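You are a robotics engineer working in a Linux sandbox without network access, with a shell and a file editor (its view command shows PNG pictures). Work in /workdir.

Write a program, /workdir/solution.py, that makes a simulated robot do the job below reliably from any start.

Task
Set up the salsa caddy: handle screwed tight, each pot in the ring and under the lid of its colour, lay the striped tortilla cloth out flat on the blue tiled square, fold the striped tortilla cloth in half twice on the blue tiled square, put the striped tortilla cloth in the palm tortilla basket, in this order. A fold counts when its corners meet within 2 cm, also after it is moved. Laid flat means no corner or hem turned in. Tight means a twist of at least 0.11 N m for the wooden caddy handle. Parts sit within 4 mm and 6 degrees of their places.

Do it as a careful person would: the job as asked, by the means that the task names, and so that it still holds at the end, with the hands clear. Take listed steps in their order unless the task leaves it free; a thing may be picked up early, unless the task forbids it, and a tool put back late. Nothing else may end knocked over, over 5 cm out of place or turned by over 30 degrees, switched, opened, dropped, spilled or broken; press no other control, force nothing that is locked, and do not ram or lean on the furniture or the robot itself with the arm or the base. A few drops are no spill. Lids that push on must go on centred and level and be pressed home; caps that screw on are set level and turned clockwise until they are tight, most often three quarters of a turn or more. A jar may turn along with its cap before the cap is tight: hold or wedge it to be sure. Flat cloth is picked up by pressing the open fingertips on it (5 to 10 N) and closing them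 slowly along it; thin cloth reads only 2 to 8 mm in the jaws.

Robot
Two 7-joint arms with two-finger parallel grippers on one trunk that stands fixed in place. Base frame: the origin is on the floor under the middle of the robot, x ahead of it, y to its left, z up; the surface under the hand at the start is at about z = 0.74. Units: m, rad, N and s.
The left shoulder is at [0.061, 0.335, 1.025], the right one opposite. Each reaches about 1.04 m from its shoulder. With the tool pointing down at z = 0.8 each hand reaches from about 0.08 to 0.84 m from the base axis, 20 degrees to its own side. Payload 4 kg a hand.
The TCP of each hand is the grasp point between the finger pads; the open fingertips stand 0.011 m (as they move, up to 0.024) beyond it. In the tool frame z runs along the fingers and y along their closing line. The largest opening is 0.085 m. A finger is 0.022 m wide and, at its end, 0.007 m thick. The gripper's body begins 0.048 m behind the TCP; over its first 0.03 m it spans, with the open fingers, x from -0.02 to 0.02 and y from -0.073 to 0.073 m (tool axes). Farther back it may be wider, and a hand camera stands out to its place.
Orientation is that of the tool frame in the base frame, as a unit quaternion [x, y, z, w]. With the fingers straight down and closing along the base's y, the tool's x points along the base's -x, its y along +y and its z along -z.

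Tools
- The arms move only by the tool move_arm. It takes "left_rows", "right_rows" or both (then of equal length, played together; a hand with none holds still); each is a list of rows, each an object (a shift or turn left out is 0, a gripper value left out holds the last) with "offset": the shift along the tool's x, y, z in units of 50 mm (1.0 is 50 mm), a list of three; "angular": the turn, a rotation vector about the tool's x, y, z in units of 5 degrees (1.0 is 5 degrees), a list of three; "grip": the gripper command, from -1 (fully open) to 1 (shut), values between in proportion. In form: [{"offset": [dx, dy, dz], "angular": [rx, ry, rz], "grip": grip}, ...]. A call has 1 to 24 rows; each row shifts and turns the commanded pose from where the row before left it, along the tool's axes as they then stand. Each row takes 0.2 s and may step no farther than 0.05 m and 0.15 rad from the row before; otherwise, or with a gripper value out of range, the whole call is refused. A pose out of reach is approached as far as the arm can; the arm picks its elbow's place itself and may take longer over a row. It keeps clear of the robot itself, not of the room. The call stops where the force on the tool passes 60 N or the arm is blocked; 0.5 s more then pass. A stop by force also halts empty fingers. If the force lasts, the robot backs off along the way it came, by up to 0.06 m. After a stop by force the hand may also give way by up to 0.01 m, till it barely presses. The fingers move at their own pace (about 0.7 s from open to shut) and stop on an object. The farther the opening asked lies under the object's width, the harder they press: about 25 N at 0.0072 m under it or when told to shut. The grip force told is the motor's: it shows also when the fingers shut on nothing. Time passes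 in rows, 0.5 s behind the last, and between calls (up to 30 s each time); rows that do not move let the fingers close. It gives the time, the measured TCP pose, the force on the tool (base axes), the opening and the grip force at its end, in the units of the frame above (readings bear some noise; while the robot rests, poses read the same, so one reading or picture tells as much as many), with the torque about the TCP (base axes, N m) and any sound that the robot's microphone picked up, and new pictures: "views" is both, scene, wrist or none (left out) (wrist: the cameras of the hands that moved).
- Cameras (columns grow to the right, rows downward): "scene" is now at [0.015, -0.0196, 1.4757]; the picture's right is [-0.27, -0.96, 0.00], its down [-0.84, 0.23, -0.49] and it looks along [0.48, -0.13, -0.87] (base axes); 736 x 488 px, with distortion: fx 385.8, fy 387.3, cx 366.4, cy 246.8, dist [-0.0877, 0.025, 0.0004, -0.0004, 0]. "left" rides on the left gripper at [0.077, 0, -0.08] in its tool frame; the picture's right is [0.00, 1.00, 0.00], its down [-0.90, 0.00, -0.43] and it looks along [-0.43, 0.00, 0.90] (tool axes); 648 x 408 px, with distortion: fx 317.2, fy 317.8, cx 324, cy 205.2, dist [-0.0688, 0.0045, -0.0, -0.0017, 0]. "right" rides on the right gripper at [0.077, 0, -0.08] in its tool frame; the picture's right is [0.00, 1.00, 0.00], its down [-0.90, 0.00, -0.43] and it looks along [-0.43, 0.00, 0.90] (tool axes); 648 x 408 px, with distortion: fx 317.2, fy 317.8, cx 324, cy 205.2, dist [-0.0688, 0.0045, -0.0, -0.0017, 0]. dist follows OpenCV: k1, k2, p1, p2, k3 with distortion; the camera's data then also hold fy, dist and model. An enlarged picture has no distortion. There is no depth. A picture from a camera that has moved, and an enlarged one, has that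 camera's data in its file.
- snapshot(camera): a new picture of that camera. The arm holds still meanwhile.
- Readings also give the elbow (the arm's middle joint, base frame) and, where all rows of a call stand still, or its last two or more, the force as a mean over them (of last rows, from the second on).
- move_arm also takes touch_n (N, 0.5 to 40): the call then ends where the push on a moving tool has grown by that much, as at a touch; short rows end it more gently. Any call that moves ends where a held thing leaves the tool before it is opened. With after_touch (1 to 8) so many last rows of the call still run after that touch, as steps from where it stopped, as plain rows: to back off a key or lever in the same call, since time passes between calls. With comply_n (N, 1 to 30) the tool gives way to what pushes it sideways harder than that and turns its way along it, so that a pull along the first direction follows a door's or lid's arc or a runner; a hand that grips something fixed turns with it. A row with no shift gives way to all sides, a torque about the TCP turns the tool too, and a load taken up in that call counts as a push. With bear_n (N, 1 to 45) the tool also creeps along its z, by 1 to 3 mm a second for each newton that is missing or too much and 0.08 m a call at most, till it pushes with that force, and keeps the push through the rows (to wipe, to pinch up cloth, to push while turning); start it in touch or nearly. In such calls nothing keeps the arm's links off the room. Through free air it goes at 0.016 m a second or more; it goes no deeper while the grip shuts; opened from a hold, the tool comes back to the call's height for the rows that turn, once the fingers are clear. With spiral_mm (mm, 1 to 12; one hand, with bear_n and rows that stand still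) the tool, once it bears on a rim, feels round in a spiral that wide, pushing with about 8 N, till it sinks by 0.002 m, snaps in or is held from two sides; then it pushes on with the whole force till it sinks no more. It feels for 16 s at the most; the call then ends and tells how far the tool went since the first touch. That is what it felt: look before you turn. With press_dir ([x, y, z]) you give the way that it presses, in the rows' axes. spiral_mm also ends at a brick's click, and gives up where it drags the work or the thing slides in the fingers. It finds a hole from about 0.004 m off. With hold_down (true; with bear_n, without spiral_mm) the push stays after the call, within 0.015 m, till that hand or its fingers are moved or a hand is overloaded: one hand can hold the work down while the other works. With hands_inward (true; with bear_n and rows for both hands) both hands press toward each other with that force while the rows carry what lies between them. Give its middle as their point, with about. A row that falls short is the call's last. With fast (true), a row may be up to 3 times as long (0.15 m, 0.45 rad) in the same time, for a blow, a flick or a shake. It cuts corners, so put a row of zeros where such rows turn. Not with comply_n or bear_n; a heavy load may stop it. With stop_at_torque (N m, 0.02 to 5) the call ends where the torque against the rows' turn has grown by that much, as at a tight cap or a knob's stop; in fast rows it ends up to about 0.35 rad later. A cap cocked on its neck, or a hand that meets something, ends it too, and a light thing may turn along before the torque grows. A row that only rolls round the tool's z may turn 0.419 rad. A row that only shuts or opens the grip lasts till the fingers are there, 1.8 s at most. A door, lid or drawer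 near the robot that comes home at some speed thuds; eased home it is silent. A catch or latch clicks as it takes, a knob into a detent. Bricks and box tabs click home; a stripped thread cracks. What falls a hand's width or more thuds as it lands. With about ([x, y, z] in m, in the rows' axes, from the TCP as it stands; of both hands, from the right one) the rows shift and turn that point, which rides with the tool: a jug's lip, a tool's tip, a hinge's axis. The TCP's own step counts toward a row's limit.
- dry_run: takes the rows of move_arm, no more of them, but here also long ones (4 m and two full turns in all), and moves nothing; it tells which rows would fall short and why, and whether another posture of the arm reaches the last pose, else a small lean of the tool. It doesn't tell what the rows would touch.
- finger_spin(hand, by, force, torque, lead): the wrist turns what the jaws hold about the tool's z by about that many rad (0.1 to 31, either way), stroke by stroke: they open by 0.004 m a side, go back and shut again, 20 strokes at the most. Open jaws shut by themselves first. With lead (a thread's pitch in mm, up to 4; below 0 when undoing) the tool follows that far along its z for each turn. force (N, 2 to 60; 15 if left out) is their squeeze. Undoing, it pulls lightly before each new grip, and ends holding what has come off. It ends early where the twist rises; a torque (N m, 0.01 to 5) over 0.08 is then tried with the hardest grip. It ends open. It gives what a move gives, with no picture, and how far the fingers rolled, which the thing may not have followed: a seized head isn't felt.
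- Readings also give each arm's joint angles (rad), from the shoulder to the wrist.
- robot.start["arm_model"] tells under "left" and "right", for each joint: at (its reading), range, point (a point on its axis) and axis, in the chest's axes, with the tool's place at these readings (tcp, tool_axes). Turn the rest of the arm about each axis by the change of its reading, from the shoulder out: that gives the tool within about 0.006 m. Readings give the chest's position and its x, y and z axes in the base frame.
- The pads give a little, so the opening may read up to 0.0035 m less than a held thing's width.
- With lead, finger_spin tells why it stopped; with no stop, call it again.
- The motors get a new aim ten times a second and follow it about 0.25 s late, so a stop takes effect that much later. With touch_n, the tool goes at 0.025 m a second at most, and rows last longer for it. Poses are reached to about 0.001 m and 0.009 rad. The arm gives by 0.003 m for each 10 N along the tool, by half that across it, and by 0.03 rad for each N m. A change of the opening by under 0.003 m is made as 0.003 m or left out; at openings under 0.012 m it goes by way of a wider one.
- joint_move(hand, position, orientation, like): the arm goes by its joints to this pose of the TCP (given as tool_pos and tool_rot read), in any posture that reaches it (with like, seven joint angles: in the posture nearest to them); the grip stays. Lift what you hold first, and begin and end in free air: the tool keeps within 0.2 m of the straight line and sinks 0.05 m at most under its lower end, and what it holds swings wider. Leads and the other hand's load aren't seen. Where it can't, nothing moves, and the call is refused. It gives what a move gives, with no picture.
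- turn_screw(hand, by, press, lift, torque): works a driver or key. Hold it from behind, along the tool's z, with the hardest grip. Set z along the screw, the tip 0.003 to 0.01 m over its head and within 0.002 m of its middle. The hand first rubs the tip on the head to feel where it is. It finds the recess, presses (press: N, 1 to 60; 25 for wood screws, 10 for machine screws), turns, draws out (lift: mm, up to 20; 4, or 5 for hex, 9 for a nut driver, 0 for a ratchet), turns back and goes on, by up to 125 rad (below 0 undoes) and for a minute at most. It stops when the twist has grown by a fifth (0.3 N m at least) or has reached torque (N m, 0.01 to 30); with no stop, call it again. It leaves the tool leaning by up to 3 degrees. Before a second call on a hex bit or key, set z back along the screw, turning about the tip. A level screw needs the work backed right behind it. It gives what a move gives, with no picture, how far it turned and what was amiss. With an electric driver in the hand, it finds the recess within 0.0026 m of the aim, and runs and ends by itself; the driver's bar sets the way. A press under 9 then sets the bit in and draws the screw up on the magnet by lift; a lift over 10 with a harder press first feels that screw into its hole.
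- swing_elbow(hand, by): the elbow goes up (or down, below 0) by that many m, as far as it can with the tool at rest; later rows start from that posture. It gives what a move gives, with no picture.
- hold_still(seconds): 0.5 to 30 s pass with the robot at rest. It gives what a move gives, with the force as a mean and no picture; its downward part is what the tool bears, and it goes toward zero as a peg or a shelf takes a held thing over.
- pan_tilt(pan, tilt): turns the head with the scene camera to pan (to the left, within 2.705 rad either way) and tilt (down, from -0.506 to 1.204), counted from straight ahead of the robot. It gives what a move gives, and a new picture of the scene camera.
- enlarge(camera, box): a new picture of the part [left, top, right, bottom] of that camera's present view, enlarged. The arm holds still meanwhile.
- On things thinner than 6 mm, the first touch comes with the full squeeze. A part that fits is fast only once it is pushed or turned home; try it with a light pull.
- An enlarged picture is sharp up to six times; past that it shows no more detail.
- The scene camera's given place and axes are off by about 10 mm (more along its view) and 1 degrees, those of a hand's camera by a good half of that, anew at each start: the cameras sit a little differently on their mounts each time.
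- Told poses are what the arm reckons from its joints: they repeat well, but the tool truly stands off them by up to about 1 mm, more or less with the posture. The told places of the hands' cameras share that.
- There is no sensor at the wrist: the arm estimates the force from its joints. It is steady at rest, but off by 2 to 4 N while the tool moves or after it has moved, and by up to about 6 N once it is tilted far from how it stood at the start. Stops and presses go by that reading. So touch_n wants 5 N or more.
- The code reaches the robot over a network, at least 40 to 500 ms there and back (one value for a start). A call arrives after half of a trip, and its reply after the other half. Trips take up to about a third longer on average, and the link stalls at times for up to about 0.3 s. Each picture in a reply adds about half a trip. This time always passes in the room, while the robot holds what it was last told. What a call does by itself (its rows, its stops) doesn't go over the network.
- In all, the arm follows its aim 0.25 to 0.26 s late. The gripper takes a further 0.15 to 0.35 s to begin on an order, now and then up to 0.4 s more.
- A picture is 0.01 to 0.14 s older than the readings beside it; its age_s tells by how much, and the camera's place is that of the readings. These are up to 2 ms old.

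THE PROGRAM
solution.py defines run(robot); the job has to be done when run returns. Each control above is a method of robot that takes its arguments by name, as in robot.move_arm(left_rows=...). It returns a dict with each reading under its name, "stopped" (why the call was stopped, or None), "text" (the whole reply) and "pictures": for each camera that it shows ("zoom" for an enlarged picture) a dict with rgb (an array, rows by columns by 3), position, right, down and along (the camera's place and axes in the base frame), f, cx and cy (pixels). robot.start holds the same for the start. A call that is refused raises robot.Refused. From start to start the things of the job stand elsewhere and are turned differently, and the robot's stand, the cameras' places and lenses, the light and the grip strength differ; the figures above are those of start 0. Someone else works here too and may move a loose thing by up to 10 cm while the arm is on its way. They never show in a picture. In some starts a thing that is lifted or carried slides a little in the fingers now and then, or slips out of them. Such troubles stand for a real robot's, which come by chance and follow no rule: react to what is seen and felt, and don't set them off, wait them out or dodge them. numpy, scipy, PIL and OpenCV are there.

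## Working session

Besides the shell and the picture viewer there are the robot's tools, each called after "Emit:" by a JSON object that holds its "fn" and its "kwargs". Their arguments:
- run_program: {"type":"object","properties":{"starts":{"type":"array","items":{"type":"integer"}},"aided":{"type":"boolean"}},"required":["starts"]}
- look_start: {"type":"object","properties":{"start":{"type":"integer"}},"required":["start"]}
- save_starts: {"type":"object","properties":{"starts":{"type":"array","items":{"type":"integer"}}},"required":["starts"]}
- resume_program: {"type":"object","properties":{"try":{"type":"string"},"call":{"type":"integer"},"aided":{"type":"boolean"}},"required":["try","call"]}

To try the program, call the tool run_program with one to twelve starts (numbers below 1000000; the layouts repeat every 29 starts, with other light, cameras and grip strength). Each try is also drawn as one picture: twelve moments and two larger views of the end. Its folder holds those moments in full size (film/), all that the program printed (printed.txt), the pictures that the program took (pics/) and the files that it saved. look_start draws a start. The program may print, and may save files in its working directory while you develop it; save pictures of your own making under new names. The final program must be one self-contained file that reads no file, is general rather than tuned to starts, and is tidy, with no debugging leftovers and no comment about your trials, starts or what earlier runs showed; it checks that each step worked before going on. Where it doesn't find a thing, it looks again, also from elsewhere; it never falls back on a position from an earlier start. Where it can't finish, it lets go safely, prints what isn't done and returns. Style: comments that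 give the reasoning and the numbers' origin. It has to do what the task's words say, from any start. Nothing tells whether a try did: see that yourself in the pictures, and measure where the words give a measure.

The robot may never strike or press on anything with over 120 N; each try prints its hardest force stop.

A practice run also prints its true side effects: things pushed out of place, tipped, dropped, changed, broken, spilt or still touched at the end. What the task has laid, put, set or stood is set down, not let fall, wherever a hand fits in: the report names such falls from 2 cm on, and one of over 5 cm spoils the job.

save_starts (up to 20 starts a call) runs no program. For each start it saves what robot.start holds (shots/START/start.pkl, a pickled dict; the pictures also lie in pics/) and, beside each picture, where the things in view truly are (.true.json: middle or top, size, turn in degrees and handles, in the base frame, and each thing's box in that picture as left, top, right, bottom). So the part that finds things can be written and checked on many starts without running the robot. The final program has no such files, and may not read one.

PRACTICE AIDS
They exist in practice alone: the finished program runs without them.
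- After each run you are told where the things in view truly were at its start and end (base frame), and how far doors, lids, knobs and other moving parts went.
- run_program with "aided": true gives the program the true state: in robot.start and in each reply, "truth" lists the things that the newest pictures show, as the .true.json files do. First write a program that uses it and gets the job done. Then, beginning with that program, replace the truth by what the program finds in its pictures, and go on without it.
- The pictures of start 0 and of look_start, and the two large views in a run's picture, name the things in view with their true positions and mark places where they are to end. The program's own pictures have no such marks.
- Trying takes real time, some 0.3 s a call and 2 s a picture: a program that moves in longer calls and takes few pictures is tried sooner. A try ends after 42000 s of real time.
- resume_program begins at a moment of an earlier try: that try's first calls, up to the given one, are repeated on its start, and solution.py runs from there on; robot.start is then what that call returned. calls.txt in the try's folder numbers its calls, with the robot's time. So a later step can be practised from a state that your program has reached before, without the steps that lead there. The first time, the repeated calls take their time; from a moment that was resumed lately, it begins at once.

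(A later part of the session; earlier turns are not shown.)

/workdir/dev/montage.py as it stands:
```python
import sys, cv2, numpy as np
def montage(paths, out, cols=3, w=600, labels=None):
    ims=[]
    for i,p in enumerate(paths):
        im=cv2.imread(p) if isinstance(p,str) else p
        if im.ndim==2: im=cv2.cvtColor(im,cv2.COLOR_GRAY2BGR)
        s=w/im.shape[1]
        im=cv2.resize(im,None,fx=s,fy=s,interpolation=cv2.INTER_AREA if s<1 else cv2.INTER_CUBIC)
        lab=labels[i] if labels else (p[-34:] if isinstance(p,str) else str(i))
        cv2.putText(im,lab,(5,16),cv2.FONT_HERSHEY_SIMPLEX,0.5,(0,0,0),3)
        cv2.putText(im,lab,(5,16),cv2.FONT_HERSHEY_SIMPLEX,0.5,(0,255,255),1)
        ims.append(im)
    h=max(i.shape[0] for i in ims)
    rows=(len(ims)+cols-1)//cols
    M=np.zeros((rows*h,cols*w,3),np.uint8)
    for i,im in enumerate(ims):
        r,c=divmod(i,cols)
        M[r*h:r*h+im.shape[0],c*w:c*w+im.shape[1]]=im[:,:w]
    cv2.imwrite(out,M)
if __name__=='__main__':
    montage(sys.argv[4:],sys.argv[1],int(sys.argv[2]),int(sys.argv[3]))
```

View /workdir/view/m3.png

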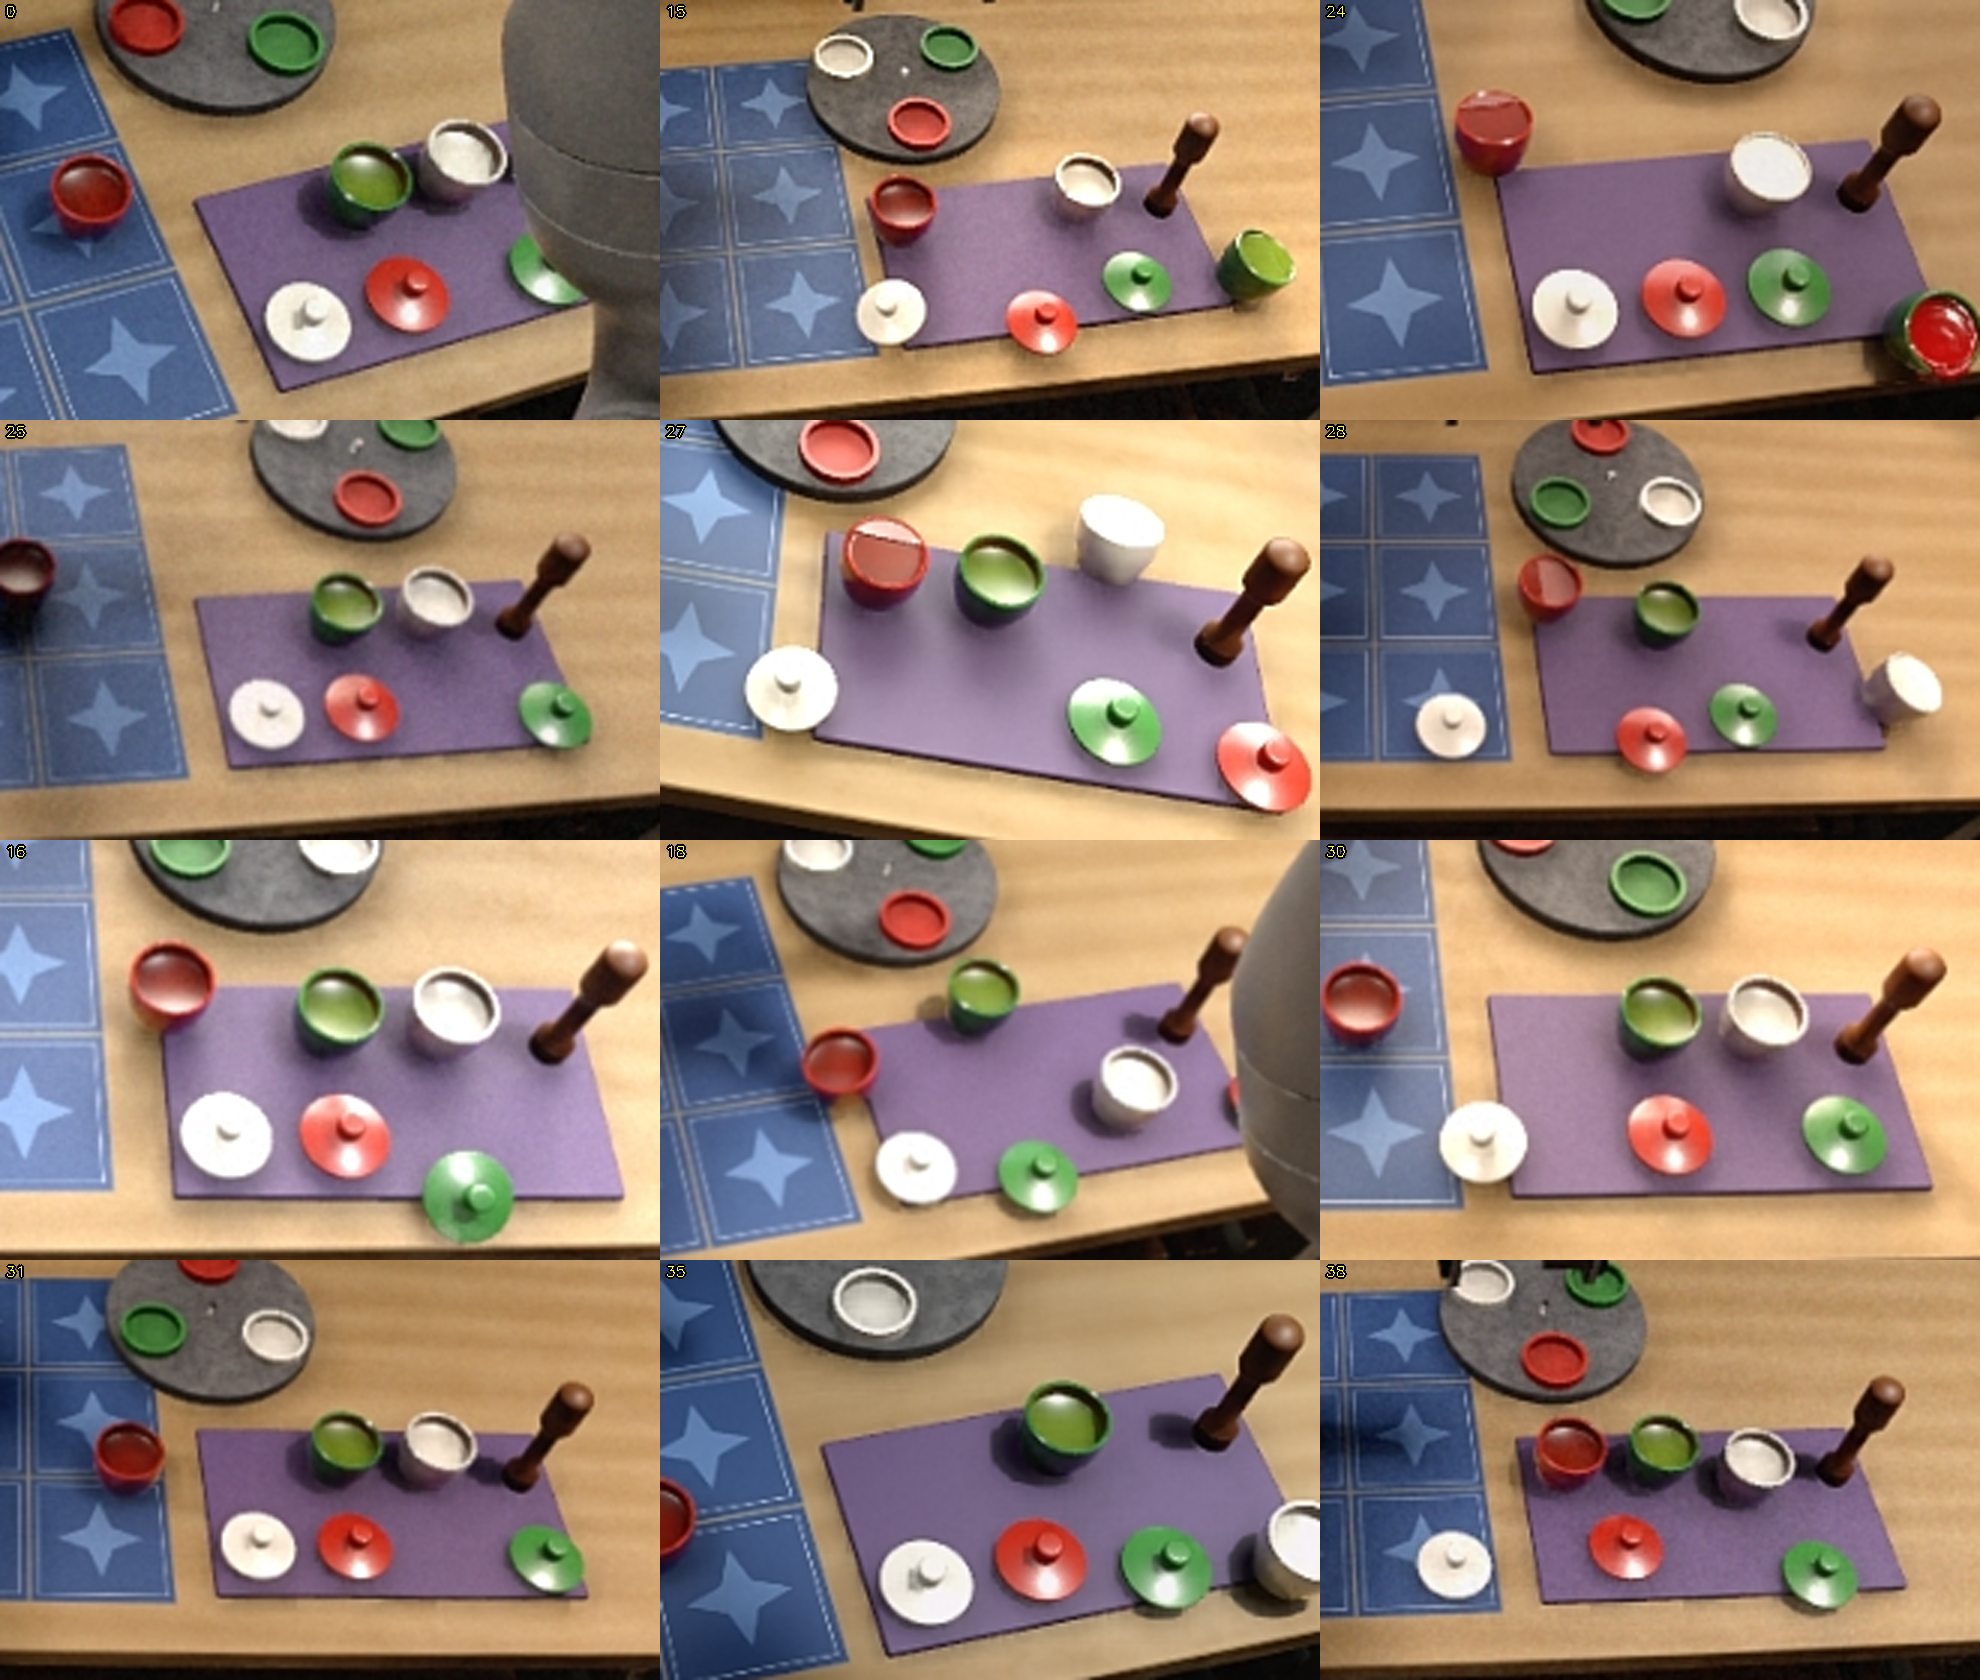

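```bash
cd /workdir; cat > solution.py <<'EOF'
import numpy as np, os, sys, time, pickle
from scipy.spatial.transform import Rotation as Rot
def down(yaw=0.0):
    return Rot.from_euler('z',yaw).as_matrix()@np.diag([-1.,1,-1])
class B:
    def __init__(s,robot):
        s.r=robot; s.last=robot.start
    def pose(s,h):
        return np.array(s.last[h+'_tool_pos']),Rot.from_quat(s.last[h+'_tool_rot']).as_matrix()
    def rows(s,h,p1,R1,step=0.04):
        p,R=s.pose(h); p1=np.array(p1)
        rv=Rot.from_matrix(R.T@R1).as_rotvec()
        n=int(max(1,np.ceil(np.linalg.norm(p1-p)/step),np.ceil(np.linalg.norm(rv)/0.14)))
        out=[]
        for i in range(n):
            out.append(dict(offset=list(R.T@(p1-p)/n/0.05),angular=list(np.degrees(rv/n)/5)))
            R=R@Rot.from_rotvec(rv/n).as_matrix()
        return out
    def go(s,h,p,R,**k):
        t=time.time()
        s.last=s.r.move_arm(**{h+'_rows':s.rows(h,p,R)},**k)
        print('go',h,p,'->',s.last[h+'_tool_pos'],s.last[h+'_tool_rot'],s.last['stopped'],s.last['clock'],'real',round(time.time()-t,2))
        return s.last
def run(robot):
    print(os.getcwd())
    b=B(robot)
    print(robot.start.keys())
    t=time.time(); r=robot.enlarge(camera='scene',box=[220,10,430,175]); print(r.keys(), r['text'], {k:(v if k!='rgb' else v.shape) for k,v in r['pictures']['zoom'].items()},time.time()-t)
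    r=b.go('right',[0.56,-0.41,0.88],down(),views='wrist'); print(r['text'])
    r=robot.enlarge(camera='right',box=[220,100,430,300]); print(r['pictures']['zoom']['rgb'].shape)
    r=robot.enlarge(camera='right',box=[0,0,648,408]); print({k:(v if k!='rgb' else v.shape) for k,v in r['pictures']['zoom'].items()})
    r=b.go('right',[0.56,-0.41,0.95],down())
    r=b.go('right',[0.34,-0.5,0.95],down(),views='wrist')
    r=b.go('right',[0.36,-0.5,0.95],down(-1.2),views='wrist')
    r=robot.enlarge(camera='right',box=[200,150,450,400])
    r=b.go('left',[0.62,0.25,0.9],down(),views='both'); print(r['text'])
    t=time.time(); r=robot.snapshot(camera='left'); print(r.keys(), r['text'], time.time()-t)
    t=time.time(); r=robot.hold_still(seconds=10); print(r['text'], time.time()-t)
    t=time.time(); r=robot.dry_run(left_rows=b.rows('left',[1.1,0.4,0.8],down())); print(r, time.time()-t)
    print(robot.start.get('truth'))
EOF
```

```text
(no output)
```

Emit:
{"fn": "run_program", "kwargs": {"starts": [0], "aided": true}}

```text
start 0: the program ran to its end; ended at 25 s after 12 calls; force stops 0; side effects: none; picture: runs/003_start0/film.png
truly, at the start (base frame, m): stone caddy base middle [0.563, -0.408, 0.756], turned 4.0 degrees; red salsa pot middle [0.414, -0.244, 0.761], turned 5.0 degrees; red pot lid middle [0.285, -0.439, 0.763], turned -90.0 degrees; green salsa pot middle [0.365, -0.439, 0.769], turned -90.0 degrees; green pot lid middle [0.275, -0.551, 0.763], turned -85.0 degrees; white cream pot middle [0.365, -0.517, 0.769], turned -90.0 degrees; white pot lid middle [0.285, -0.361, 0.763], turned -90.0 degrees; wooden caddy handle middle [0.355, -0.595, 0.81], turned -90.0 degrees; striped tortilla cloth middle [0.601, 0.256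, 0.756], its own corners [[0.724, 0.293, 0.741], [0.649, 0.309, 0.747], [0.539, 0.191, 0.741], [0.668, 0.25, 0.782]], 25% lying open; blue tiled square top [0.415, -0.12, 0.74], turned 90.0 degrees; tortilla basket top [0.35, 0.185, 0.745], turned -90.0 degrees; palm tortilla basket middle [0.35, 0.185, 0.76], turned -90.0 degrees; purple prep board middle [0.325, -0.475, 0.744], turned -90.0 degrees; caddy leaflet middle [0.804, -0.155, 0.873], turned -94.0 degrees
truly, at the end (base frame, m): stone caddy base middle [0.563, -0.408, 0.756], turned 4.0 degrees; red salsa pot middle [0.414, -0.244, 0.761], turned 5.0 degrees; red pot lid middle [0.285, -0.439, 0.763], turned -90.0 degrees; green salsa pot middle [0.365, -0.439, 0.769], turned -90.0 degrees; green pot lid middle [0.275, -0.551, 0.763], turned -85.0 degrees; white cream pot middle [0.365, -0.517, 0.769], turned -90.0 degrees; white pot lid middle [0.285, -0.361, 0.763], turned -90.0 degrees; wooden caddy handle middle [0.355, -0.595, 0.81], turned -90.0 degrees; striped tortilla cloth middle [0.601, 0.256, 0.756], its own corners [[0.724, 0.293, 0.741], [0.649, 0.309, 0.747], [0.539, 0.191, 0.741], [0.668, 0.25, 0.782]], 25% lying open; blue tiled square top [0.415, -0.12, 0.74], turned 90.0 degrees; tortilla basket top [0.35, 0.185, 0.745], turned -90.0 degrees; purple prep board middle [0.325, -0.475, 0.744], turned -90.0 degrees; palm tortilla basket middle [0.35, 0.185, 0.76], turned -90.0 degrees; caddy leaflet middle [0.804, -0.155, 0.873], turned -94.0 degrees
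'yaw': -90.0, 'tilt': 0, 'foot_top_z': [0.74, 0.748]}, {'name': 'palm tortilla basket', 'centre': [0.35, 0.185, 0.76], 'size': [0.21, 0.21, 0.04], 'yaw': -90.0, 'tilt': 0, 'foot_top_z': [0.74, 0.78]}, {'name': 'caddy leaflet', 'centre': [0.804, -0.155, 0.873], 'size': [0.42, 0.193, 0.265], 'yaw': -94.0, 'tilt': 0, 'foot_top_z': [0.74, 1.005]}], 'pictures': {}} 0.7166857719421387
[{'name': 'stone caddy base', 'centre': [0.563, -0.408, 0.756], 'size': [0.196, 0.196, 0.032], 'yaw': 4.0, 'tilt': 0, 'foot_top_z': [0.74, 0.772]}, {'name': 'red salsa pot', 'centre': [0.414, -0.244, 0.761], 'size': [0.057, 0.056, 0.042], 'yaw': 5.0, 'tilt': 0, 'foot_top_z': [0.74, 0.782]}, {'name': 'red pot lid', 'centre': [0.285, -0.439, 0.763], 'size': [0.059, 0.059, 0.03], 'yaw': -90.0, 'tilt': 0, 'foot_top_z': [0.748, 0.778]}, {'name': 'green salsa pot', 'centre': [0.365, -0.439, 0.769], 'size': [0.057, 0.056, 0.042], 'yaw': -90.0, 'tilt': 0, 'foot_top_z': [0.748, 0.79]}, {'name': 'green pot lid', 'centre': [0.275, -0.551, 0.763], 'size': [0.059, 0.059, 0.03], 'yaw': -85.0, 'tilt': 0, 'foot_top_z': [0.748, 0.778]}, {'name': 'white cream pot', 'centre': [0.365, -0.517, 0.769], 'size': [0.057, 0.056, 0.042], 'yaw': -90.0, 'tilt': 0, 'foot_top_z': [0.748, 0.79]}, {'name': 'white pot lid', 'centre': [0.285, -0.361, 0.763], 'size': [0.059, 0.059, 0.03], 'yaw': -90.0, 'tilt': 0, 'foot_top_z': [0.748, 0.778]}, {'name': 'wooden caddy handle', 'centre': [0.355, -0.595, 0.81], 'size': [0.028, 0.028, 0.124], 'yaw': -90.0, 'tilt': 0, 'foot_top_z': [0.748, 0.872]}, {'name': 'striped tortilla cloth', 'centre': [0.601, 0.256, 0.756], 'corners': [[0.507, 0.279, 0.756], [0.484, 0.198, 0.741], [0.693, 0.231, 0.742], [0.724, 0.293, 0.741]], 'top_z': 0.793, 'own_corners': [[0.724, 0.293, 0.741], [0.649, 0.309,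 0.747], [0.539, 0.191, 0.741], [0.668, 0.25, 0.782]], 'lies_open': 0.25}, {'name': 'blue tiled square', 'top': [0.415, -0.12, 0.74], 'size': [0.35, 0.35], 'yaw': 90.0}, {'name': 'tortilla basket', 'top': [0.35, 0.185, 0.745], 'size': [0.2, 0.2], 'yaw': -90.0}, {'name': 'palm tortilla basket', 'centre': [0.35, 0.185, 0.76], 'size': [0.21, 0.21, 0.04], 'yaw': -90.0, 'tilt': 0, 'foot_top_z': [0.74, 0.78]}, {'name': 'purple prep board', 'centre': [0.325, -0.475, 0.744], 'size': [0.3, 0.16, 0.008], 'yaw': -90.0, 'tilt': 0, 'foot_top_z': [0.74, 0.748]}, {'name': 'caddy leaflet', 'centre': [0.804, -0.155, 0.873], 'size': [0.42, 0.193, 0.265], 'yaw': -94.0, 'tilt': 0, 'foot_top_z': [0.74, 1.005]}]
```

```bash
cd /workdir; ls -R runs/003_start0; cut -c1-700 runs/003_start0/printed.txt | grep -v "^right_\|^chest\|^head\|^left_" ; cat runs/003_start0/calls.txt | cut -c1-300
```

```text
runs/003_start0:
calls.txt
film
film.png
pics
printed.txt
solution.py

runs/003_start0/film:
00_0s.png
01_0s.png
02_7s.png
03_7s.png
04_7s.png
05_13s.png
06_13s.png
07_25s.png
08_25s.png
09_25s.png
10_25s.png
11_25s.png

runs/003_start0/pics:
000_left.json
000_left.png
000_right.json
000_right.png
000_scene.json
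000_scene.png
001_zoom.json
001_zoom.png
002_right.json
002_right.png
003_zoom.json
003_zoom.png
004_zoom.json
004_zoom.png
006_right.json
006_right.png
008_right.json
008_right.png
009_zoom.json
009_zoom.png
010_left.json
010_left.png
010_scene.json
010_scene.png
011_left.json
011_left.png
/workdir/runs/003_start0
dict_keys(['stopped', 'text', 'clock', 'left_tool_pos', 'left_tool_rot', 'left_ft_force', 'left_moment', 'left_opening', 'left_finger_force', 'left_joint angles', 'left_elbow', 'right_tool_pos', 'right_tool_rot', 'right_ft_force', 'right_moment', 'right_opening', 'right_finger_force', 'right_joint angles', 'right_elbow', 'chest position', 'chest axes', 'head pan, tilt', 'truth', 'pictures', 'arm_model'])
dict_keys(['stopped', 'text', '2.79 times; it has an f, cx and cy of its own', 'truth', 'pictures']) 2.79 times; it has an f, cx and cy of its own {'position': array([ 0.0149, -0.0196,  1.4757]), 'right': array([-0.266, -0.964,  0.   ]), 'down': array([-0.8382,  0.2313, -0.4938]), 'along': array([ 0.476 , -0.1314, -0.8696]), 'f': 1076.2, 'cx': 488.9, 'cy': 686.7, 'age_s': 0.118, 'rgb': (486, 736, 3)} 0.9248843193054199
go right [0.56, -0.41, 0.88] -> [0.5594, -0.4103, 0.8794] [-0.001, 1.0, -0.001, 0.0] None 2.1 real 2.31
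clock: 2.1
right joints allow a turn about the tool's z of: [0.873, -6.283]
(411, 648, 3)
{'position': array([ 0.4827, -0.4101,  0.9602]), 'right': array([-1.8e-03,  1.0e+00, -4.0e-04]), 'down': array([0.9015, 0.0017, 0.4327]), 'along': array([ 4.327e-01,  4.000e-04, -9.015e-01]), 'f': 281.7, 'cx': 320.9, 'cy': 206.5, 'age_s': 0.123, 'rgb': (411, 648, 3)}
go right [0.56, -0.41, 0.95] -> [0.5602, -0.4097, 0.9507] [-0.001, 1.0, -0.001, 0.002] None 4.4 real 1.08
go right [0.34, -0.5, 0.95] -> [0.3409, -0.4991, 0.9501] [0.002, 1.0, 0.002, -0.003] None 7.2 real 2.7
go right [0.36, -0.5, 0.95] -> [0.359, -0.5, 0.95] [0.565, 0.825, 0.0, -0.001] None 10.7 real 3.4
go left [0.62, 0.25, 0.9] -> [0.6199, 0.2497, 0.8997] [0.0, 1.0, -0.002, -0.001] None 13.3 real 2.75
clock: 13.3
left joints allow a turn about the tool's z of: [0.698, -6.283]
dict_keys(['stopped', 'text', 'taken', 'truth', 'pictures']) taken 1.091900110244751
clock: 24.8
{'stopped': None, 'text': 'left hand would fall short: row 5, 6, 7, 8, 9, 10, 11, 12, 13 (row 5: joint 7 at its end (1 is at the shoulder); short by 0.028 m and 0.0 rad; no clear posture reaches the last pose from here)', 'left hand would fall short': 'row 5, 6, 7, 8, 9, 10, 11, 12, 13 (row 5: joint 7 at its end (1 is at the shoulder); short by 0.028 m and 0.0 rad; no clear posture reaches the last pose from here)', 'truth': [{'name': 'stone caddy base', 'centre': [0.563, -0.408, 0.756], 'size': [0.196, 0.196, 0.032], 'yaw': 4.0, 'tilt': 0, 'foot_top_z': [0.74, 0.772]}, {'name': 'red salsa pot', 'centre': [0.414, -0.244, 0.761], 'size': [0.057, 0.056, 0.042], 'yaw': 5.0, 'tilt': 0, 'foot_top
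[{'name': 'stone caddy base', 'centre': [0.563, -0.408, 0.756], 'size': [0.196, 0.196, 0.032], 'yaw': 4.0, 'tilt': 0, 'foot_top_z': [0.74, 0.772]}, {'name': 'red salsa pot', 'centre': [0.414, -0.244, 0.761], 'size': [0.057, 0.056, 0.042], 'yaw': 5.0, 'tilt': 0, 'foot_top_z': [0.74, 0.782]}, {'name': 'red pot lid', 'centre': [0.285, -0.439, 0.763], 'size': [0.059, 0.059, 0.03], 'yaw': -90.0, 'tilt': 0, 'foot_top_z': [0.748, 0.778]}, {'name': 'green salsa pot', 'centre': [0.365, -0.439, 0.769], 'size': [0.057, 0.056, 0.042], 'yaw': -90.0, 'tilt': 0, 'foot_top_z': [0.748, 0.79]}, {'name': 'green pot lid', 'centre': [0.275, -0.551, 0.763], 'size': [0.059, 0.059, 0.03], 'yaw': -85.0, 'tilt': 0, '
1 0.2 s enlarge
2 2.1 s move_arm
3 2.6 s enlarge
4 3.1 s enlarge
5 4.4 s move_arm
6 7.2 s move_arm
7 10.7 s move_arm
8 11.1 s enlarge
9 13.3 s move_arm
10 13.9 s snapshot
11 24.8 s hold_still
12 25.1 s dry_run
```

```bash
cd /workdir; P=runs/003_start0/pics; python3 dev/montage.py view/m1.png 3 660 $P/001_zoom.png $P/002_right.png $P/003_zoom.png $P/006_right.png $P/008_right.png $P/009_zoom.png $P/010_left.png $P/010_scene.png runs/003_start0/film/11_25s.png; sed -n 5,26p runs/003_start0/printed.txt | cut -c1-300
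```

```text
clock: 2.1
left_tool_pos: [0.5321, 0.1095, 1.0194]
left_tool_rot: [0.0, 1.0, 0.0, 0.0]
left_ft_force: [0.2, -0.4, -0.3]
left_moment: [0.06, -0.06, -0.09]
left_opening: 0.0853
left_finger_force: 0.1
left_joint angles: [0.134, 0.592, -0.557, 1.216, 0.302, 1.414, 2.482]
left_elbow: [0.2899, 0.3051, 1.3761]
right_tool_pos: [0.5594, -0.4103, 0.8794]
right_tool_rot: [-0.001, 1.0, -0.001, 0.0]
right_ft_force: [1.2, 1.7, 0.2]
right_moment: [-0.16, 0.33, -0.07]
right_opening: 0.0853
right_finger_force: 0.1
right_joint angles: [0.389, 0.785, 0.967, 1.569, -0.688, 1.159, -2.412]
right_elbow: [0.3421, -0.2229, 1.3179]
right joints allow a turn about the tool's z of: [0.873, -6.283]
chest position: [0.0, -0.0, 1.0247]
chest axes: [[1.0, 0.0, 0.0], [0.0, 1.0, 0.0], [0.0, 0.0, 1.0]]
head pan, tilt: [-0.269, 1.054]
(411, 648, 3)
```

View /workdir/view/m1.png

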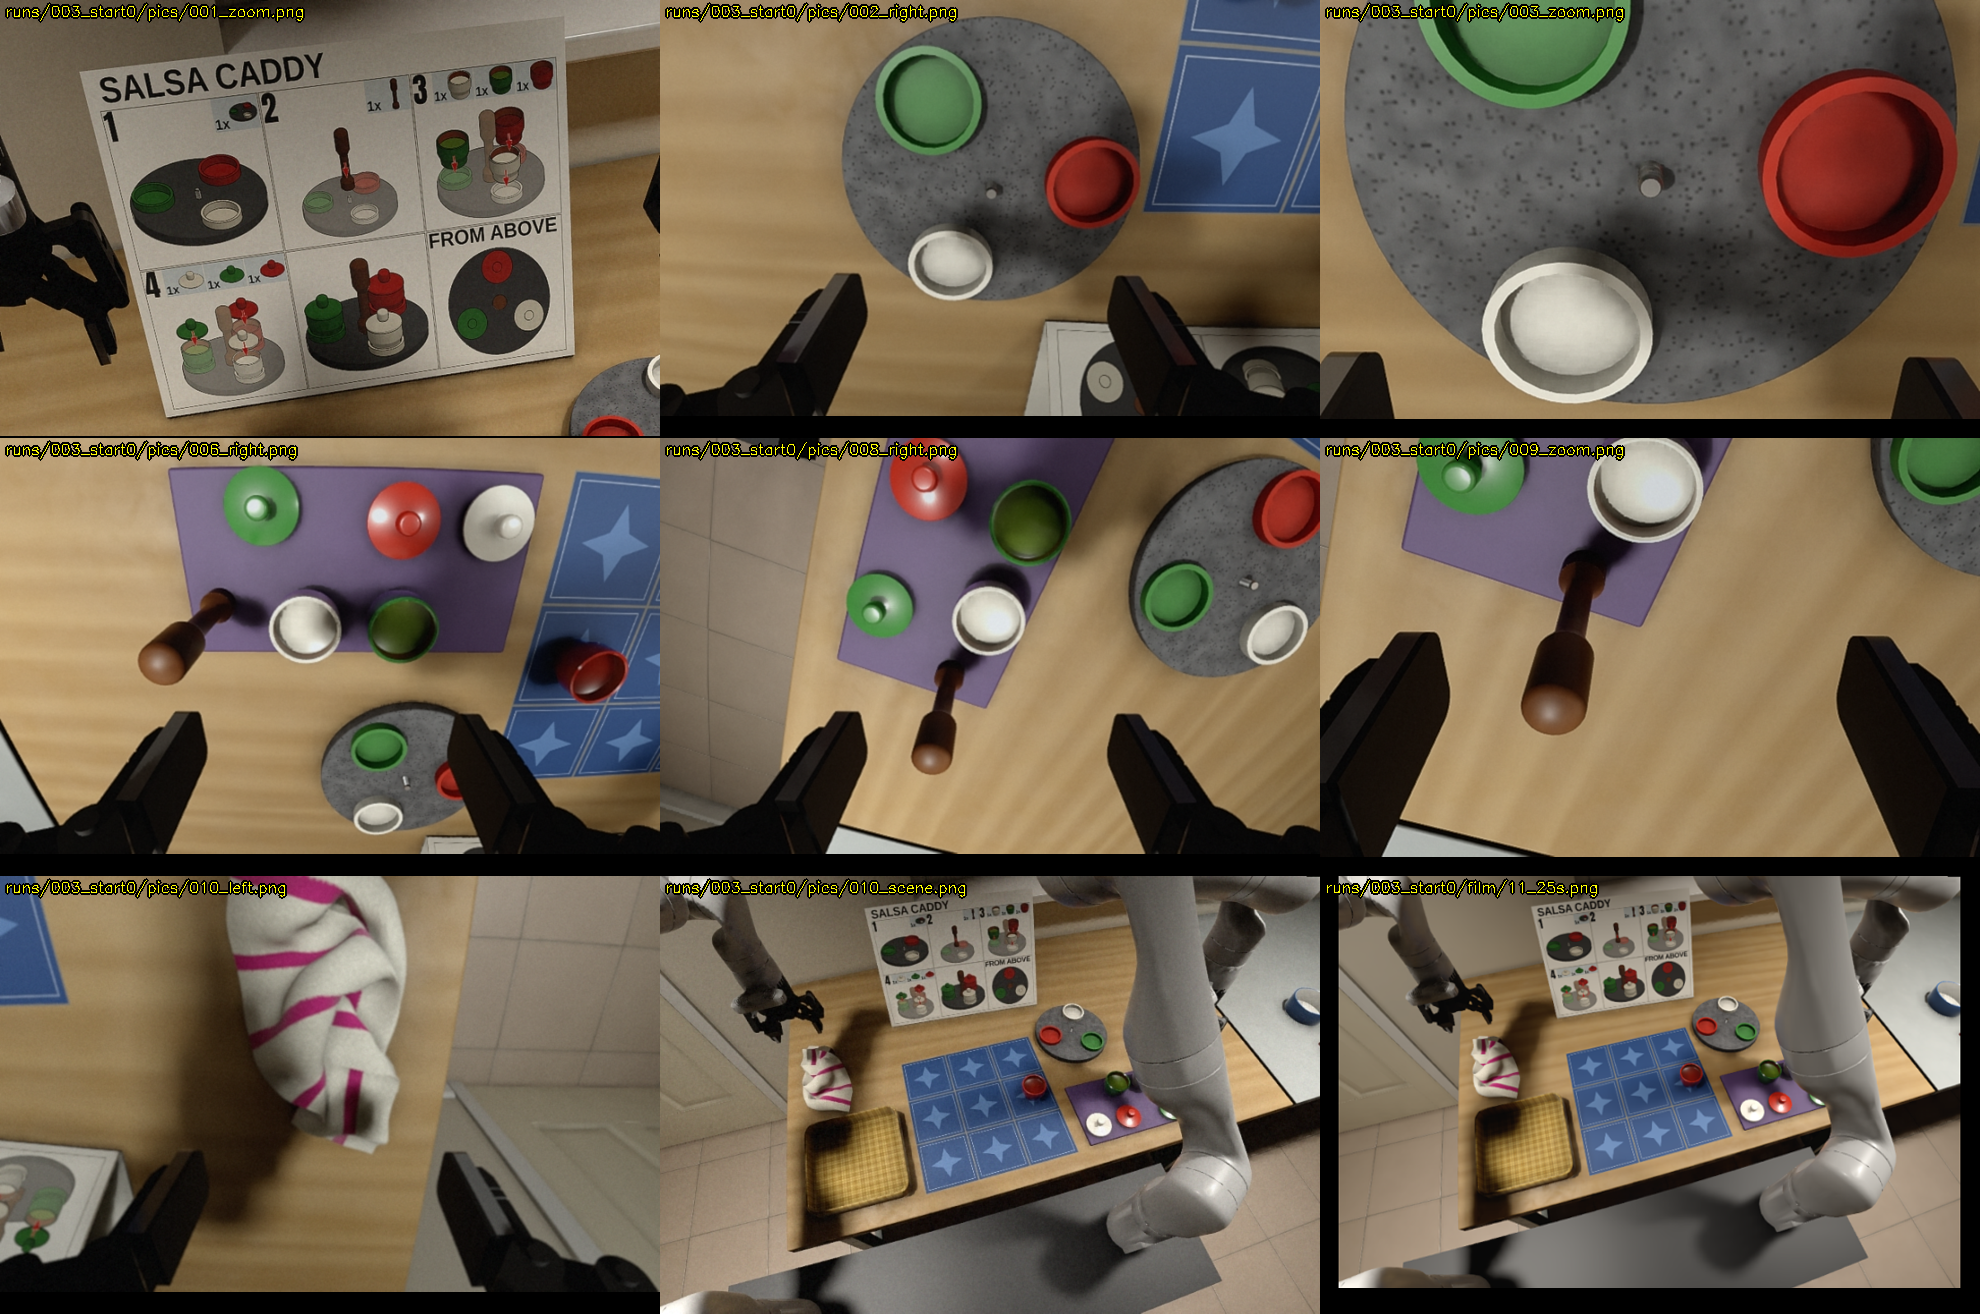

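```bash
cd /workdir; python3 - <<'EOF'
import pickle,numpy as np
np.set_printoptions(precision=2,suppress=True,linewidth=200)
for s in range(0,34):
    d=pickle.load(open(f'shots/{s}/start.pkl','rb'))
    p=d['pictures']
    print(s,np.array(d['left_joint angles']),np.array(d['right_joint angles']),p['scene']['f'],p['left']['f'],p['right']['f'],np.array(d['left_tool_rot']),p['left']['position']-d['left_tool_pos'],p['left']['along'],p['scene']['position'])
EOF
grep -n "hold\|24.8" -A1 runs/003_start0/printed.txt | head; grep "head pan" runs/003_start0/printed.txt
```

```text
0 [ 0.13  0.59 -0.56  1.22  0.3   1.41  2.48] [ 0.62  0.51  1.15  1.54 -0.47  1.4  -2.58] 385.8 317.2 317.2 [0. 1. 0. 0.] [-0.08  0.    0.08] [ 0.43 -0.   -0.9 ] [ 0.01 -0.02  1.48]
1 [-0.17  0.23 -0.68  1.54  0.15  1.43  2.62] [ 0.01  0.34 -0.63  1.5   0.2   1.36  2.49] 378.0 317.2 317.2 [ 0.  1.  0. -0.] [-0.08  0.    0.08] [ 0.43  0.   -0.9 ] [ 0.02 -0.01  1.48]
2 [-0.15  0.47 -0.69  1.39  0.3   1.39  2.6 ] [-0.23  0.57 -0.87  1.47  0.44  1.31  2.46] 319.2 317.2 317.2 [-0.  1.  0.  0.] [-0.08  0.    0.08] [ 0.43  0.   -0.9 ] [ 0.02 -0.    1.48]
3 [-0.27  0.44 -0.78  1.4   0.31  1.43  2.63] [-0.62  0.68 -1.11  1.47  0.62  1.37  2.62] 396.1 317.2 317.2 [-0.  1.  0.  0.] [-0.08  0.    0.08] [ 0.43  0.   -0.9 ] [ 0.03 -0.01  1.49]
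4 [-0.28  0.39 -0.66  1.57  0.25  1.27  2.73] [-0.12  0.54 -0.76  1.36  0.37  1.38  2.51] 384.6 317.2 317.2 [0. 1. 0. 0.] [-0.08  0.    0.08] [ 0.43 -0.   -0.9 ] [0.03 0.01 1.5 ]
5 [-0.02  0.25 -0.55  1.5   0.13  1.43  2.61] [-0.25  0.55 -0.87  1.47  0.43  1.32  2.48] 380.9 317.2 317.2 [0. 1. 0. 0.] [-0.08  0.    0.08] [ 0.43  0.   -0.9 ] [ 0.03 -0.01  1.49]
6 [-0.02  0.29 -0.59  1.52  0.16  1.38  2.56] [-0.48  0.54 -1.14  1.45  0.49  1.46  2.49] 325.3 317.2 317.2 [0. 1. 0. 0.] [-0.07  0.    0.08] [ 0.43  0.   -0.9 ] [ 0.02 -0.01  1.48]
7 [-0.23  0.33 -0.57  1.42  0.17  1.45  2.81] [ 0.06  0.33 -0.61  1.38  0.19  1.49  2.49] 359.5 317.2 317.2 [0. 1. 0. 0.] [-0.08  0.    0.08] [ 0.43  0.   -0.9 ] [0.03 0.   1.48]
8 [-0.12  0.48 -0.69  1.33  0.3   1.44  2.58] [-0.47  0.47 -0.95  1.6   0.39  1.27  2.6 ] 305.7 317.2 317.2 [0. 1. 0. 0.] [-0.08  0.    0.08] [ 0.43  0.   -0.9 ] [0.02 0.   1.48]
9 [-0.42  0.61 -1.2   1.41  0.57  1.49  2.39] [-0.31  0.33 -0.99  1.48  0.28  1.48  2.47] 374.0 317.2 317.2 [0. 1. 0. 0.] [-0.08  0.    0.08] [ 0.43 -0.   -0.9 ] [ 0.03 -0.    1.49]
10 [ 0.01  0.55 -0.65  1.28  0.33  1.41  2.5 ] [-0.54  0.58 -1.2   1.54  0.55  1.4   2.44] 375.2 317.2 317.2 [-0.  1.  0.  0.] [-0.08 -0.    0.08] [ 0.43  0.   -0.9 ] [ 0.01 -0.01  1.47]
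11 [-0.03  0.48 -0.55  1.4   0.25  1.34  2.62] [-0.01  0.36 -0.68  1.48  0.23  1.39  2.46] 352.5 317.2 317.2 [0. 1. 0. 0.] [-0.08  0.    0.08] [ 0.43  0.   -0.9 ] [ 0.03 -0.01  1.48]
12 [ 0.26  0.4  -0.44  1.36  0.17  1.42  2.44] [ 2.13 -0.71  1.39  1.68  0.69  1.61  2.36] 340.4 317.2 317.2 [-0.  1. -0.  0.] [-0.08  0.    0.08] [ 0.43  0.   -0.9 ] [ 0.01 -0.02  1.47]
13 [ 0.35  0.47 -0.39  1.41  0.18  1.3   2.4 ] [ 0.49  0.59  0.91  1.42 -0.47  1.35 -2.71] 373.6 317.2 317.2 [0. 1. 0. 0.] [-0.08  0.    0.08] [ 0.43 -0.   -0.9 ] [ 0.01 -0.02  1.47]
14 [-0.03  0.23 -0.53  1.51  0.12  1.43  2.63] [-0.15  0.57 -0.78  1.45  0.41  1.29  2.47] 395.3 317.2 317.2 [-0.  1.  0.  0.] [-0.08  0.    0.08] [ 0.43  0.   -0.9 ] [ 0.02 -0.01  1.48]
15 [-0.27  0.35 -0.62  1.5   0.2   1.36  2.78] [-0.12  0.55 -0.8   1.32  0.39  1.42  2.48] 322.3 317.2 317.2 [0. 1. 0. 0.] [-0.08  0.    0.08] [ 0.43  0.   -0.9 ] [ 0.03 -0.01  1.49]
16 [ 2.38 -0.81  1.37  1.55  0.8   1.73  2.21] [ 0.33  0.41 -0.36  1.35  0.14  1.41  2.45] 399.2 317.2 317.2 [-0.  1.  0.  0.] [-0.08  0.    0.08] [ 0.43 -0.   -0.9 ] [0.02 0.   1.47]
17 [ 0.69  0.35 -0.13  1.5   0.04  1.3   2.32] [ 0.62  0.49  1.21  1.51 -0.46  1.46 -2.54] 331.0 317.2 317.2 [0. 1. 0. 0.] [-0.08  0.    0.08] [ 0.43  0.   -0.9 ] [ 0.01 -0.02  1.47]
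18 [ 0.11  0.34 -0.52  1.48  0.17  1.37  2.5 ] [ 0.53  0.54  0.99  1.46 -0.45  1.38 -2.67] 381.4 317.2 317.2 [-0.  1. -0. -0.] [-0.08  0.    0.08] [ 0.43 -0.   -0.9 ] [ 0.02 -0.02  1.48]
19 [-0.6   0.47 -1.45  1.54  0.47  1.54  2.3 ] [-0.3   0.52 -0.92  1.43  0.41  1.39  2.52] 414.1 317.2 317.2 [-0.  1. -0.  0.] [-0.08  0.    0.08] [ 0.43 -0.   -0.9 ] [ 0.02 -0.    1.47]
20 [-0.32  0.42 -0.82  1.42  0.3   1.44  2.65] [ 0.02  0.57 -0.62  1.36  0.33  1.31  2.49] 315.7 317.2 317.2 [0. 1. 0. 0.] [-0.08  0.    0.08] [ 0.43  0.   -0.9 ] [ 0.02 -0.01  1.48]
21 [ 0.23  0.64 -0.56  1.07  0.32  1.51  2.43] [ 0.02  0.5   0.68  1.44 -0.32  1.31 -2.46] 398.7 317.2 317.2 [-0.  1. -0.  0.] [-0.08  0.    0.08] [ 0.43 -0.   -0.9 ] [ 0.01 -0.02  1.47]
22 [-0.09  0.32 -0.71  1.52  0.21  1.38  2.5 ] [-0.56  0.57 -1.23  1.52  0.55  1.43  2.45] 303.6 317.2 317.2 [0. 1. 0. 0.] [-0.08  0.    0.08] [ 0.43  0.   -0.9 ] [ 0.02 -0.01  1.48]
23 [-0.42  0.61 -1.2   1.41  0.56  1.5   2.39] [-0.11  0.58 -0.77  1.41  0.4   1.31  2.46] 346.6 317.2 317.2 [-0.  1.  0.  0.] [-0.08  0.    0.08] [ 0.43  0.   -0.9 ] [ 0.02 -0.    1.48]
24 [-0.31  0.42 -0.73  1.57  0.29  1.27  2.68] [-0.18  0.53 -0.82  1.36  0.38  1.41  2.51] 376.0 317.2 317.2 [-0.  1.  0.  0.] [-0.08  0.    0.08] [ 0.43 -0.   -0.9 ] [ 0.02 -0.01  1.48]
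25 [ 0.15  0.34 -0.5   1.36  0.16  1.48  2.5 ] [-0.53  0.56 -1.14  1.57  0.52  1.35  2.47] 341.5 317.2 317.2 [ 0.  1. -0. -0.] [-0.08  0.    0.08] [ 0.43 -0.   -0.9 ] [ 0.02 -0.01  1.48]
26 [ 0.2   0.35 -0.46  1.36  0.15  1.47  2.49] [-0.39  0.56 -1.    1.53  0.48  1.32  2.47] 308.5 317.2 317.2 [0. 1. 0. 0.] [-0.08  0.    0.08] [ 0.43  0.   -0.9 ] [ 0.02 -0.01  1.48]
27 [ 2.11 -0.73  1.31  1.64  0.7   1.69  2.35] [ 0.29  0.37 -0.38  1.3   0.13  1.5   2.48] 408.6 317.2 317.2 [-0.  1. -0.  0.] [-0.08  0.    0.08] [ 0.43  0.   -0.9 ] [0.03 0.02 1.49]
28 [-0.28  0.54 -0.93  1.41  0.43  1.4   2.48] [ 0.11  0.38 -0.58  1.42  0.21  1.4   2.44] 308.5 317.2 317.2 [-0.  1. -0.  0.] [-0.08  0.    0.08] [ 0.43 -0.   -0.9 ] [ 0.03 -0.    1.48]
29 [ 0.17  0.61 -0.55  1.19  0.3   1.43  2.47] [ 0.57  0.42  1.22  1.42 -0.4   1.56 -2.52] 404.0 317.2 317.2 [-0.  1. -0. -0.] [-0.08  0.    0.08] [ 0.43 -0.   -0.9 ] [ 0.01 -0.02  1.48]
30 [-0.18  0.5  -0.72  1.49  0.34  1.28  2.57] [-0.18  0.54 -0.81  1.4   0.39  1.37  2.5 ] 382.6 317.2 317.2 [0. 1. 0. 0.] [-0.08  0.    0.08] [ 0.43 -0.   -0.9 ] [ 0.02 -0.    1.48]
31 [-0.37  0.56 -0.81  1.39  0.41  1.36  2.69] [-0.29  0.49 -0.9   1.37  0.38  1.46  2.55] 350.7 317.2 317.2 [-0.  1.  0.  0.] [-0.08  0.    0.08] [ 0.43 -0.   -0.9 ] [0.03 0.   1.49]
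32 [-0.13  0.48 -0.61  1.52  0.28  1.22  2.62] [-0.65  0.63 -1.39  1.52  0.62  1.5   2.39] 365.6 317.2 317.2 [0. 1. 0. 0.] [-0.08  0.    0.08] [ 0.43  0.   -0.9 ] [ 0.02 -0.01  1.48]
33 [-0.47  0.69 -1.27  1.53  0.67  1.41  2.31] [-0.14  0.53 -0.8   1.31  0.37  1.45  2.51] 405.4 317.2 317.2 [ 0.  1. -0.  0.] [-0.08  0.    0.08] [ 0.43 -0.   -0.9 ] [ 0.03 -0.    1.49]
3:dict_keys(['stopped', 'text', '2.79 times; it has an f, cx and cy of its own', 'truth', 'pictures']) 2.79 times; it has an f, cx and cy of its own {'position': array([ 0.0149, -0.0196,  1.4757]), 'right': array([-0.266, -0.964,  0.   ]), 'down': array([-0.8382,  0.2313, -0.4938]), 'along': array([ 0.476 , -0.1314, -0.8696]), 'f': 1076.2, 'cx': 488.9, 'cy': 686.7, 'age_s': 0.118, 'rgb': (486, 736, 3)} 0.9248843193054199
4-go right [0.56, -0.41, 0.88] -> [0.5594, -0.4103, 0.8794] [-0.001, 1.0, -0.001, 0.0] None 2.1 real 2.31
--
54:clock: 24.8
55-left_tool_pos: [0.6196, 0.2496, 0.8996]
dict_keys(['stopped', 'text', 'clock', 'left_tool_pos', 'left_tool_rot', 'left_ft_force', 'left_moment', 'left_opening', 'left_finger_force', 'left_joint angles', 'left_elbow', 'right_tool_pos', 'right_tool_rot', 'right_ft_force', 'right_moment', 'right_opening', 'right_finger_force', 'right_joint angles', 'right_elbow', 'chest position', 'chest axes', 'head pan, tilt', 'truth', 'pictures', 'arm_model'])
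head pan, tilt: [-0.269, 1.054]
head pan, tilt: [-0.269, 1.054]
head pan, tilt: [-0.269, 1.054] 7.265603303909302
```

```bash
cd /workdir; cat > dev/kin.py <<'EOF'
import numpy as np, pickle
from scipy.spatial.transform import Rotation as Rot
def down(yaw=0.0):
    return Rot.from_euler('z',yaw).as_matrix()@np.diag([-1.,1,-1])
class Arm:
    def __init__(s,m,chest=np.array([0,0,1.0247])):
        s.at=np.array(m['at']); s.rng=np.array(m['range']); s.pt=np.array(m['point'])+chest; s.ax=np.array(m['axis']); s.ax/=np.linalg.norm(s.ax,axis=1)[:,None]
        s.tcp=np.array(m['tcp'])+chest; s.R=np.array(m['tool_axes']).T
    def fk(s,q):
        R=np.eye(3); t=np.zeros(3); P=[];A=[]
        for i in range(7):
            p=R@s.pt[i]+t; a=R@s.ax[i]; P.append(p);A.append(a)
            Ri=Rot.from_rotvec(a*(q[i]-s.at[i])).as_matrix()
            R=Ri@R; t=Ri@(t-p)+p
        return R@s.tcp+t,R@s.R,np.array(P),np.array(A)
    def ik(s,p,R,q0,n=100):
        q=np.array(q0,float)
        for it in range(n):
            x,Rx,P,A=s.fk(q)
            e=np.r_[p-x,0.3*Rot.from_matrix(R@Rx.T).as_rotvec()]
            if np.linalg.norm(e)<1e-4: break
            J=np.r_[np.cross(A,x-P).T,0.3*A.T]
            dq=J.T@np.linalg.solve(J@J.T+1e-3*np.eye(6),e)
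            q=np.clip(q+np.clip(dq,-.3,.3),s.rng[:,0],s.rng[:,1])
        return q,np.linalg.norm(e)
def arms(s=2):
    d=pickle.load(open(f'/workdir/shots/{s}/start.pkl','rb'))
    return {h:Arm(d['arm_model'][h]) for h in ('left','right')}
if __name__=='__main__':
    np.set_printoptions(precision=3,suppress=True,linewidth=200)
    A=arms(2)
    for s in [0,2,12,16,19]:
        d=pickle.load(open(f'/workdir/shots/{s}/start.pkl','rb'))
        for h in A:
            x,R,P,ax=A[h].fk(d[h+'_joint angles']); print(s,h,x-d[h+'_tool_pos'],P[3],d[h+'_elbow'])
    for h in A:
        x,R,P,ax=A[h].fk(np.zeros(7)); print(h,x,R,P,ax,sep='\n')
EOF
python3 dev/kin.py
```

```text
0 left [ 0. -0. -0.] [0.291 0.305 1.376] [0.2899, 0.3051, 1.3761]
0 right [-0. -0. -0.] [ 0.236 -0.214  1.389] [0.2359, -0.2139, 1.389]
2 left [-0. -0. -0.] [0.243 0.366 1.402] [0.2428, 0.3649, 1.402]
2 right [-0.    -0.001 -0.   ] [ 0.276 -0.388  1.381] [0.276, -0.3881, 1.3813]
12 left [-0. -0.  0.] [0.217 0.295 1.414] [0.216, 0.2952, 1.4138]
12 right [-0.    -0.001 -0.   ] [ 0.212 -0.553  1.348] [0.2119, -0.5521, 1.3481]
16 left [ 0.  0. -0.] [0.284 0.531 1.319] [0.284, 0.5312, 1.3191]
16 right [ 0. -0.  0.] [ 0.218 -0.282  1.412] [0.2181, -0.2811, 1.412]
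19 left [-0.    -0.001 -0.   ] [0.208 0.445 1.402] [0.207, 0.4449, 1.4022]
19 right [ 0.    -0.001  0.   ] [ 0.252 -0.399  1.393] [0.2531, -0.3981, 1.393]
left
[0.06  0.329 2.069]
[[-1. -0.  0.]
 [ 0. -1. -0.]
 [ 0. -0.  1.]]
[[0.06  0.33  0.896]
 [0.06  0.335 1.025]
 [0.06  0.342 1.235]
 [0.06  0.335 1.445]
 [0.06  0.329 1.654]
 [0.06  0.329 1.76 ]
 [0.06  0.329 1.927]]
[[ 0.  0. -1.]
 [ 0.  1.  0.]
 [ 0. -0.  1.]
 [ 0.  1.  0.]
 [ 0. -0.  1.]
 [ 0.  1.  0.]
 [ 0. -0.  1.]]
right
[ 0.06  -0.329  2.069]
[[-1. -0. -0.]
 [ 0. -1. -0.]
 [-0. -0.  1.]]
[[ 0.06  -0.33   0.896]
 [ 0.06  -0.335  1.025]
 [ 0.06  -0.342  1.235]
 [ 0.06  -0.335  1.446]
 [ 0.06  -0.329  1.654]
 [ 0.06  -0.329  1.76 ]
 [ 0.06  -0.329  1.927]]
[[ 0.  0.  1.]
 [ 0.  1.  0.]
 [-0. -0. -1.]
 [ 0.  1. -0.]
 [ 0.  0. -1.]
 [ 0.  1. -0.]
 [ 0.  0. -1.]]
```

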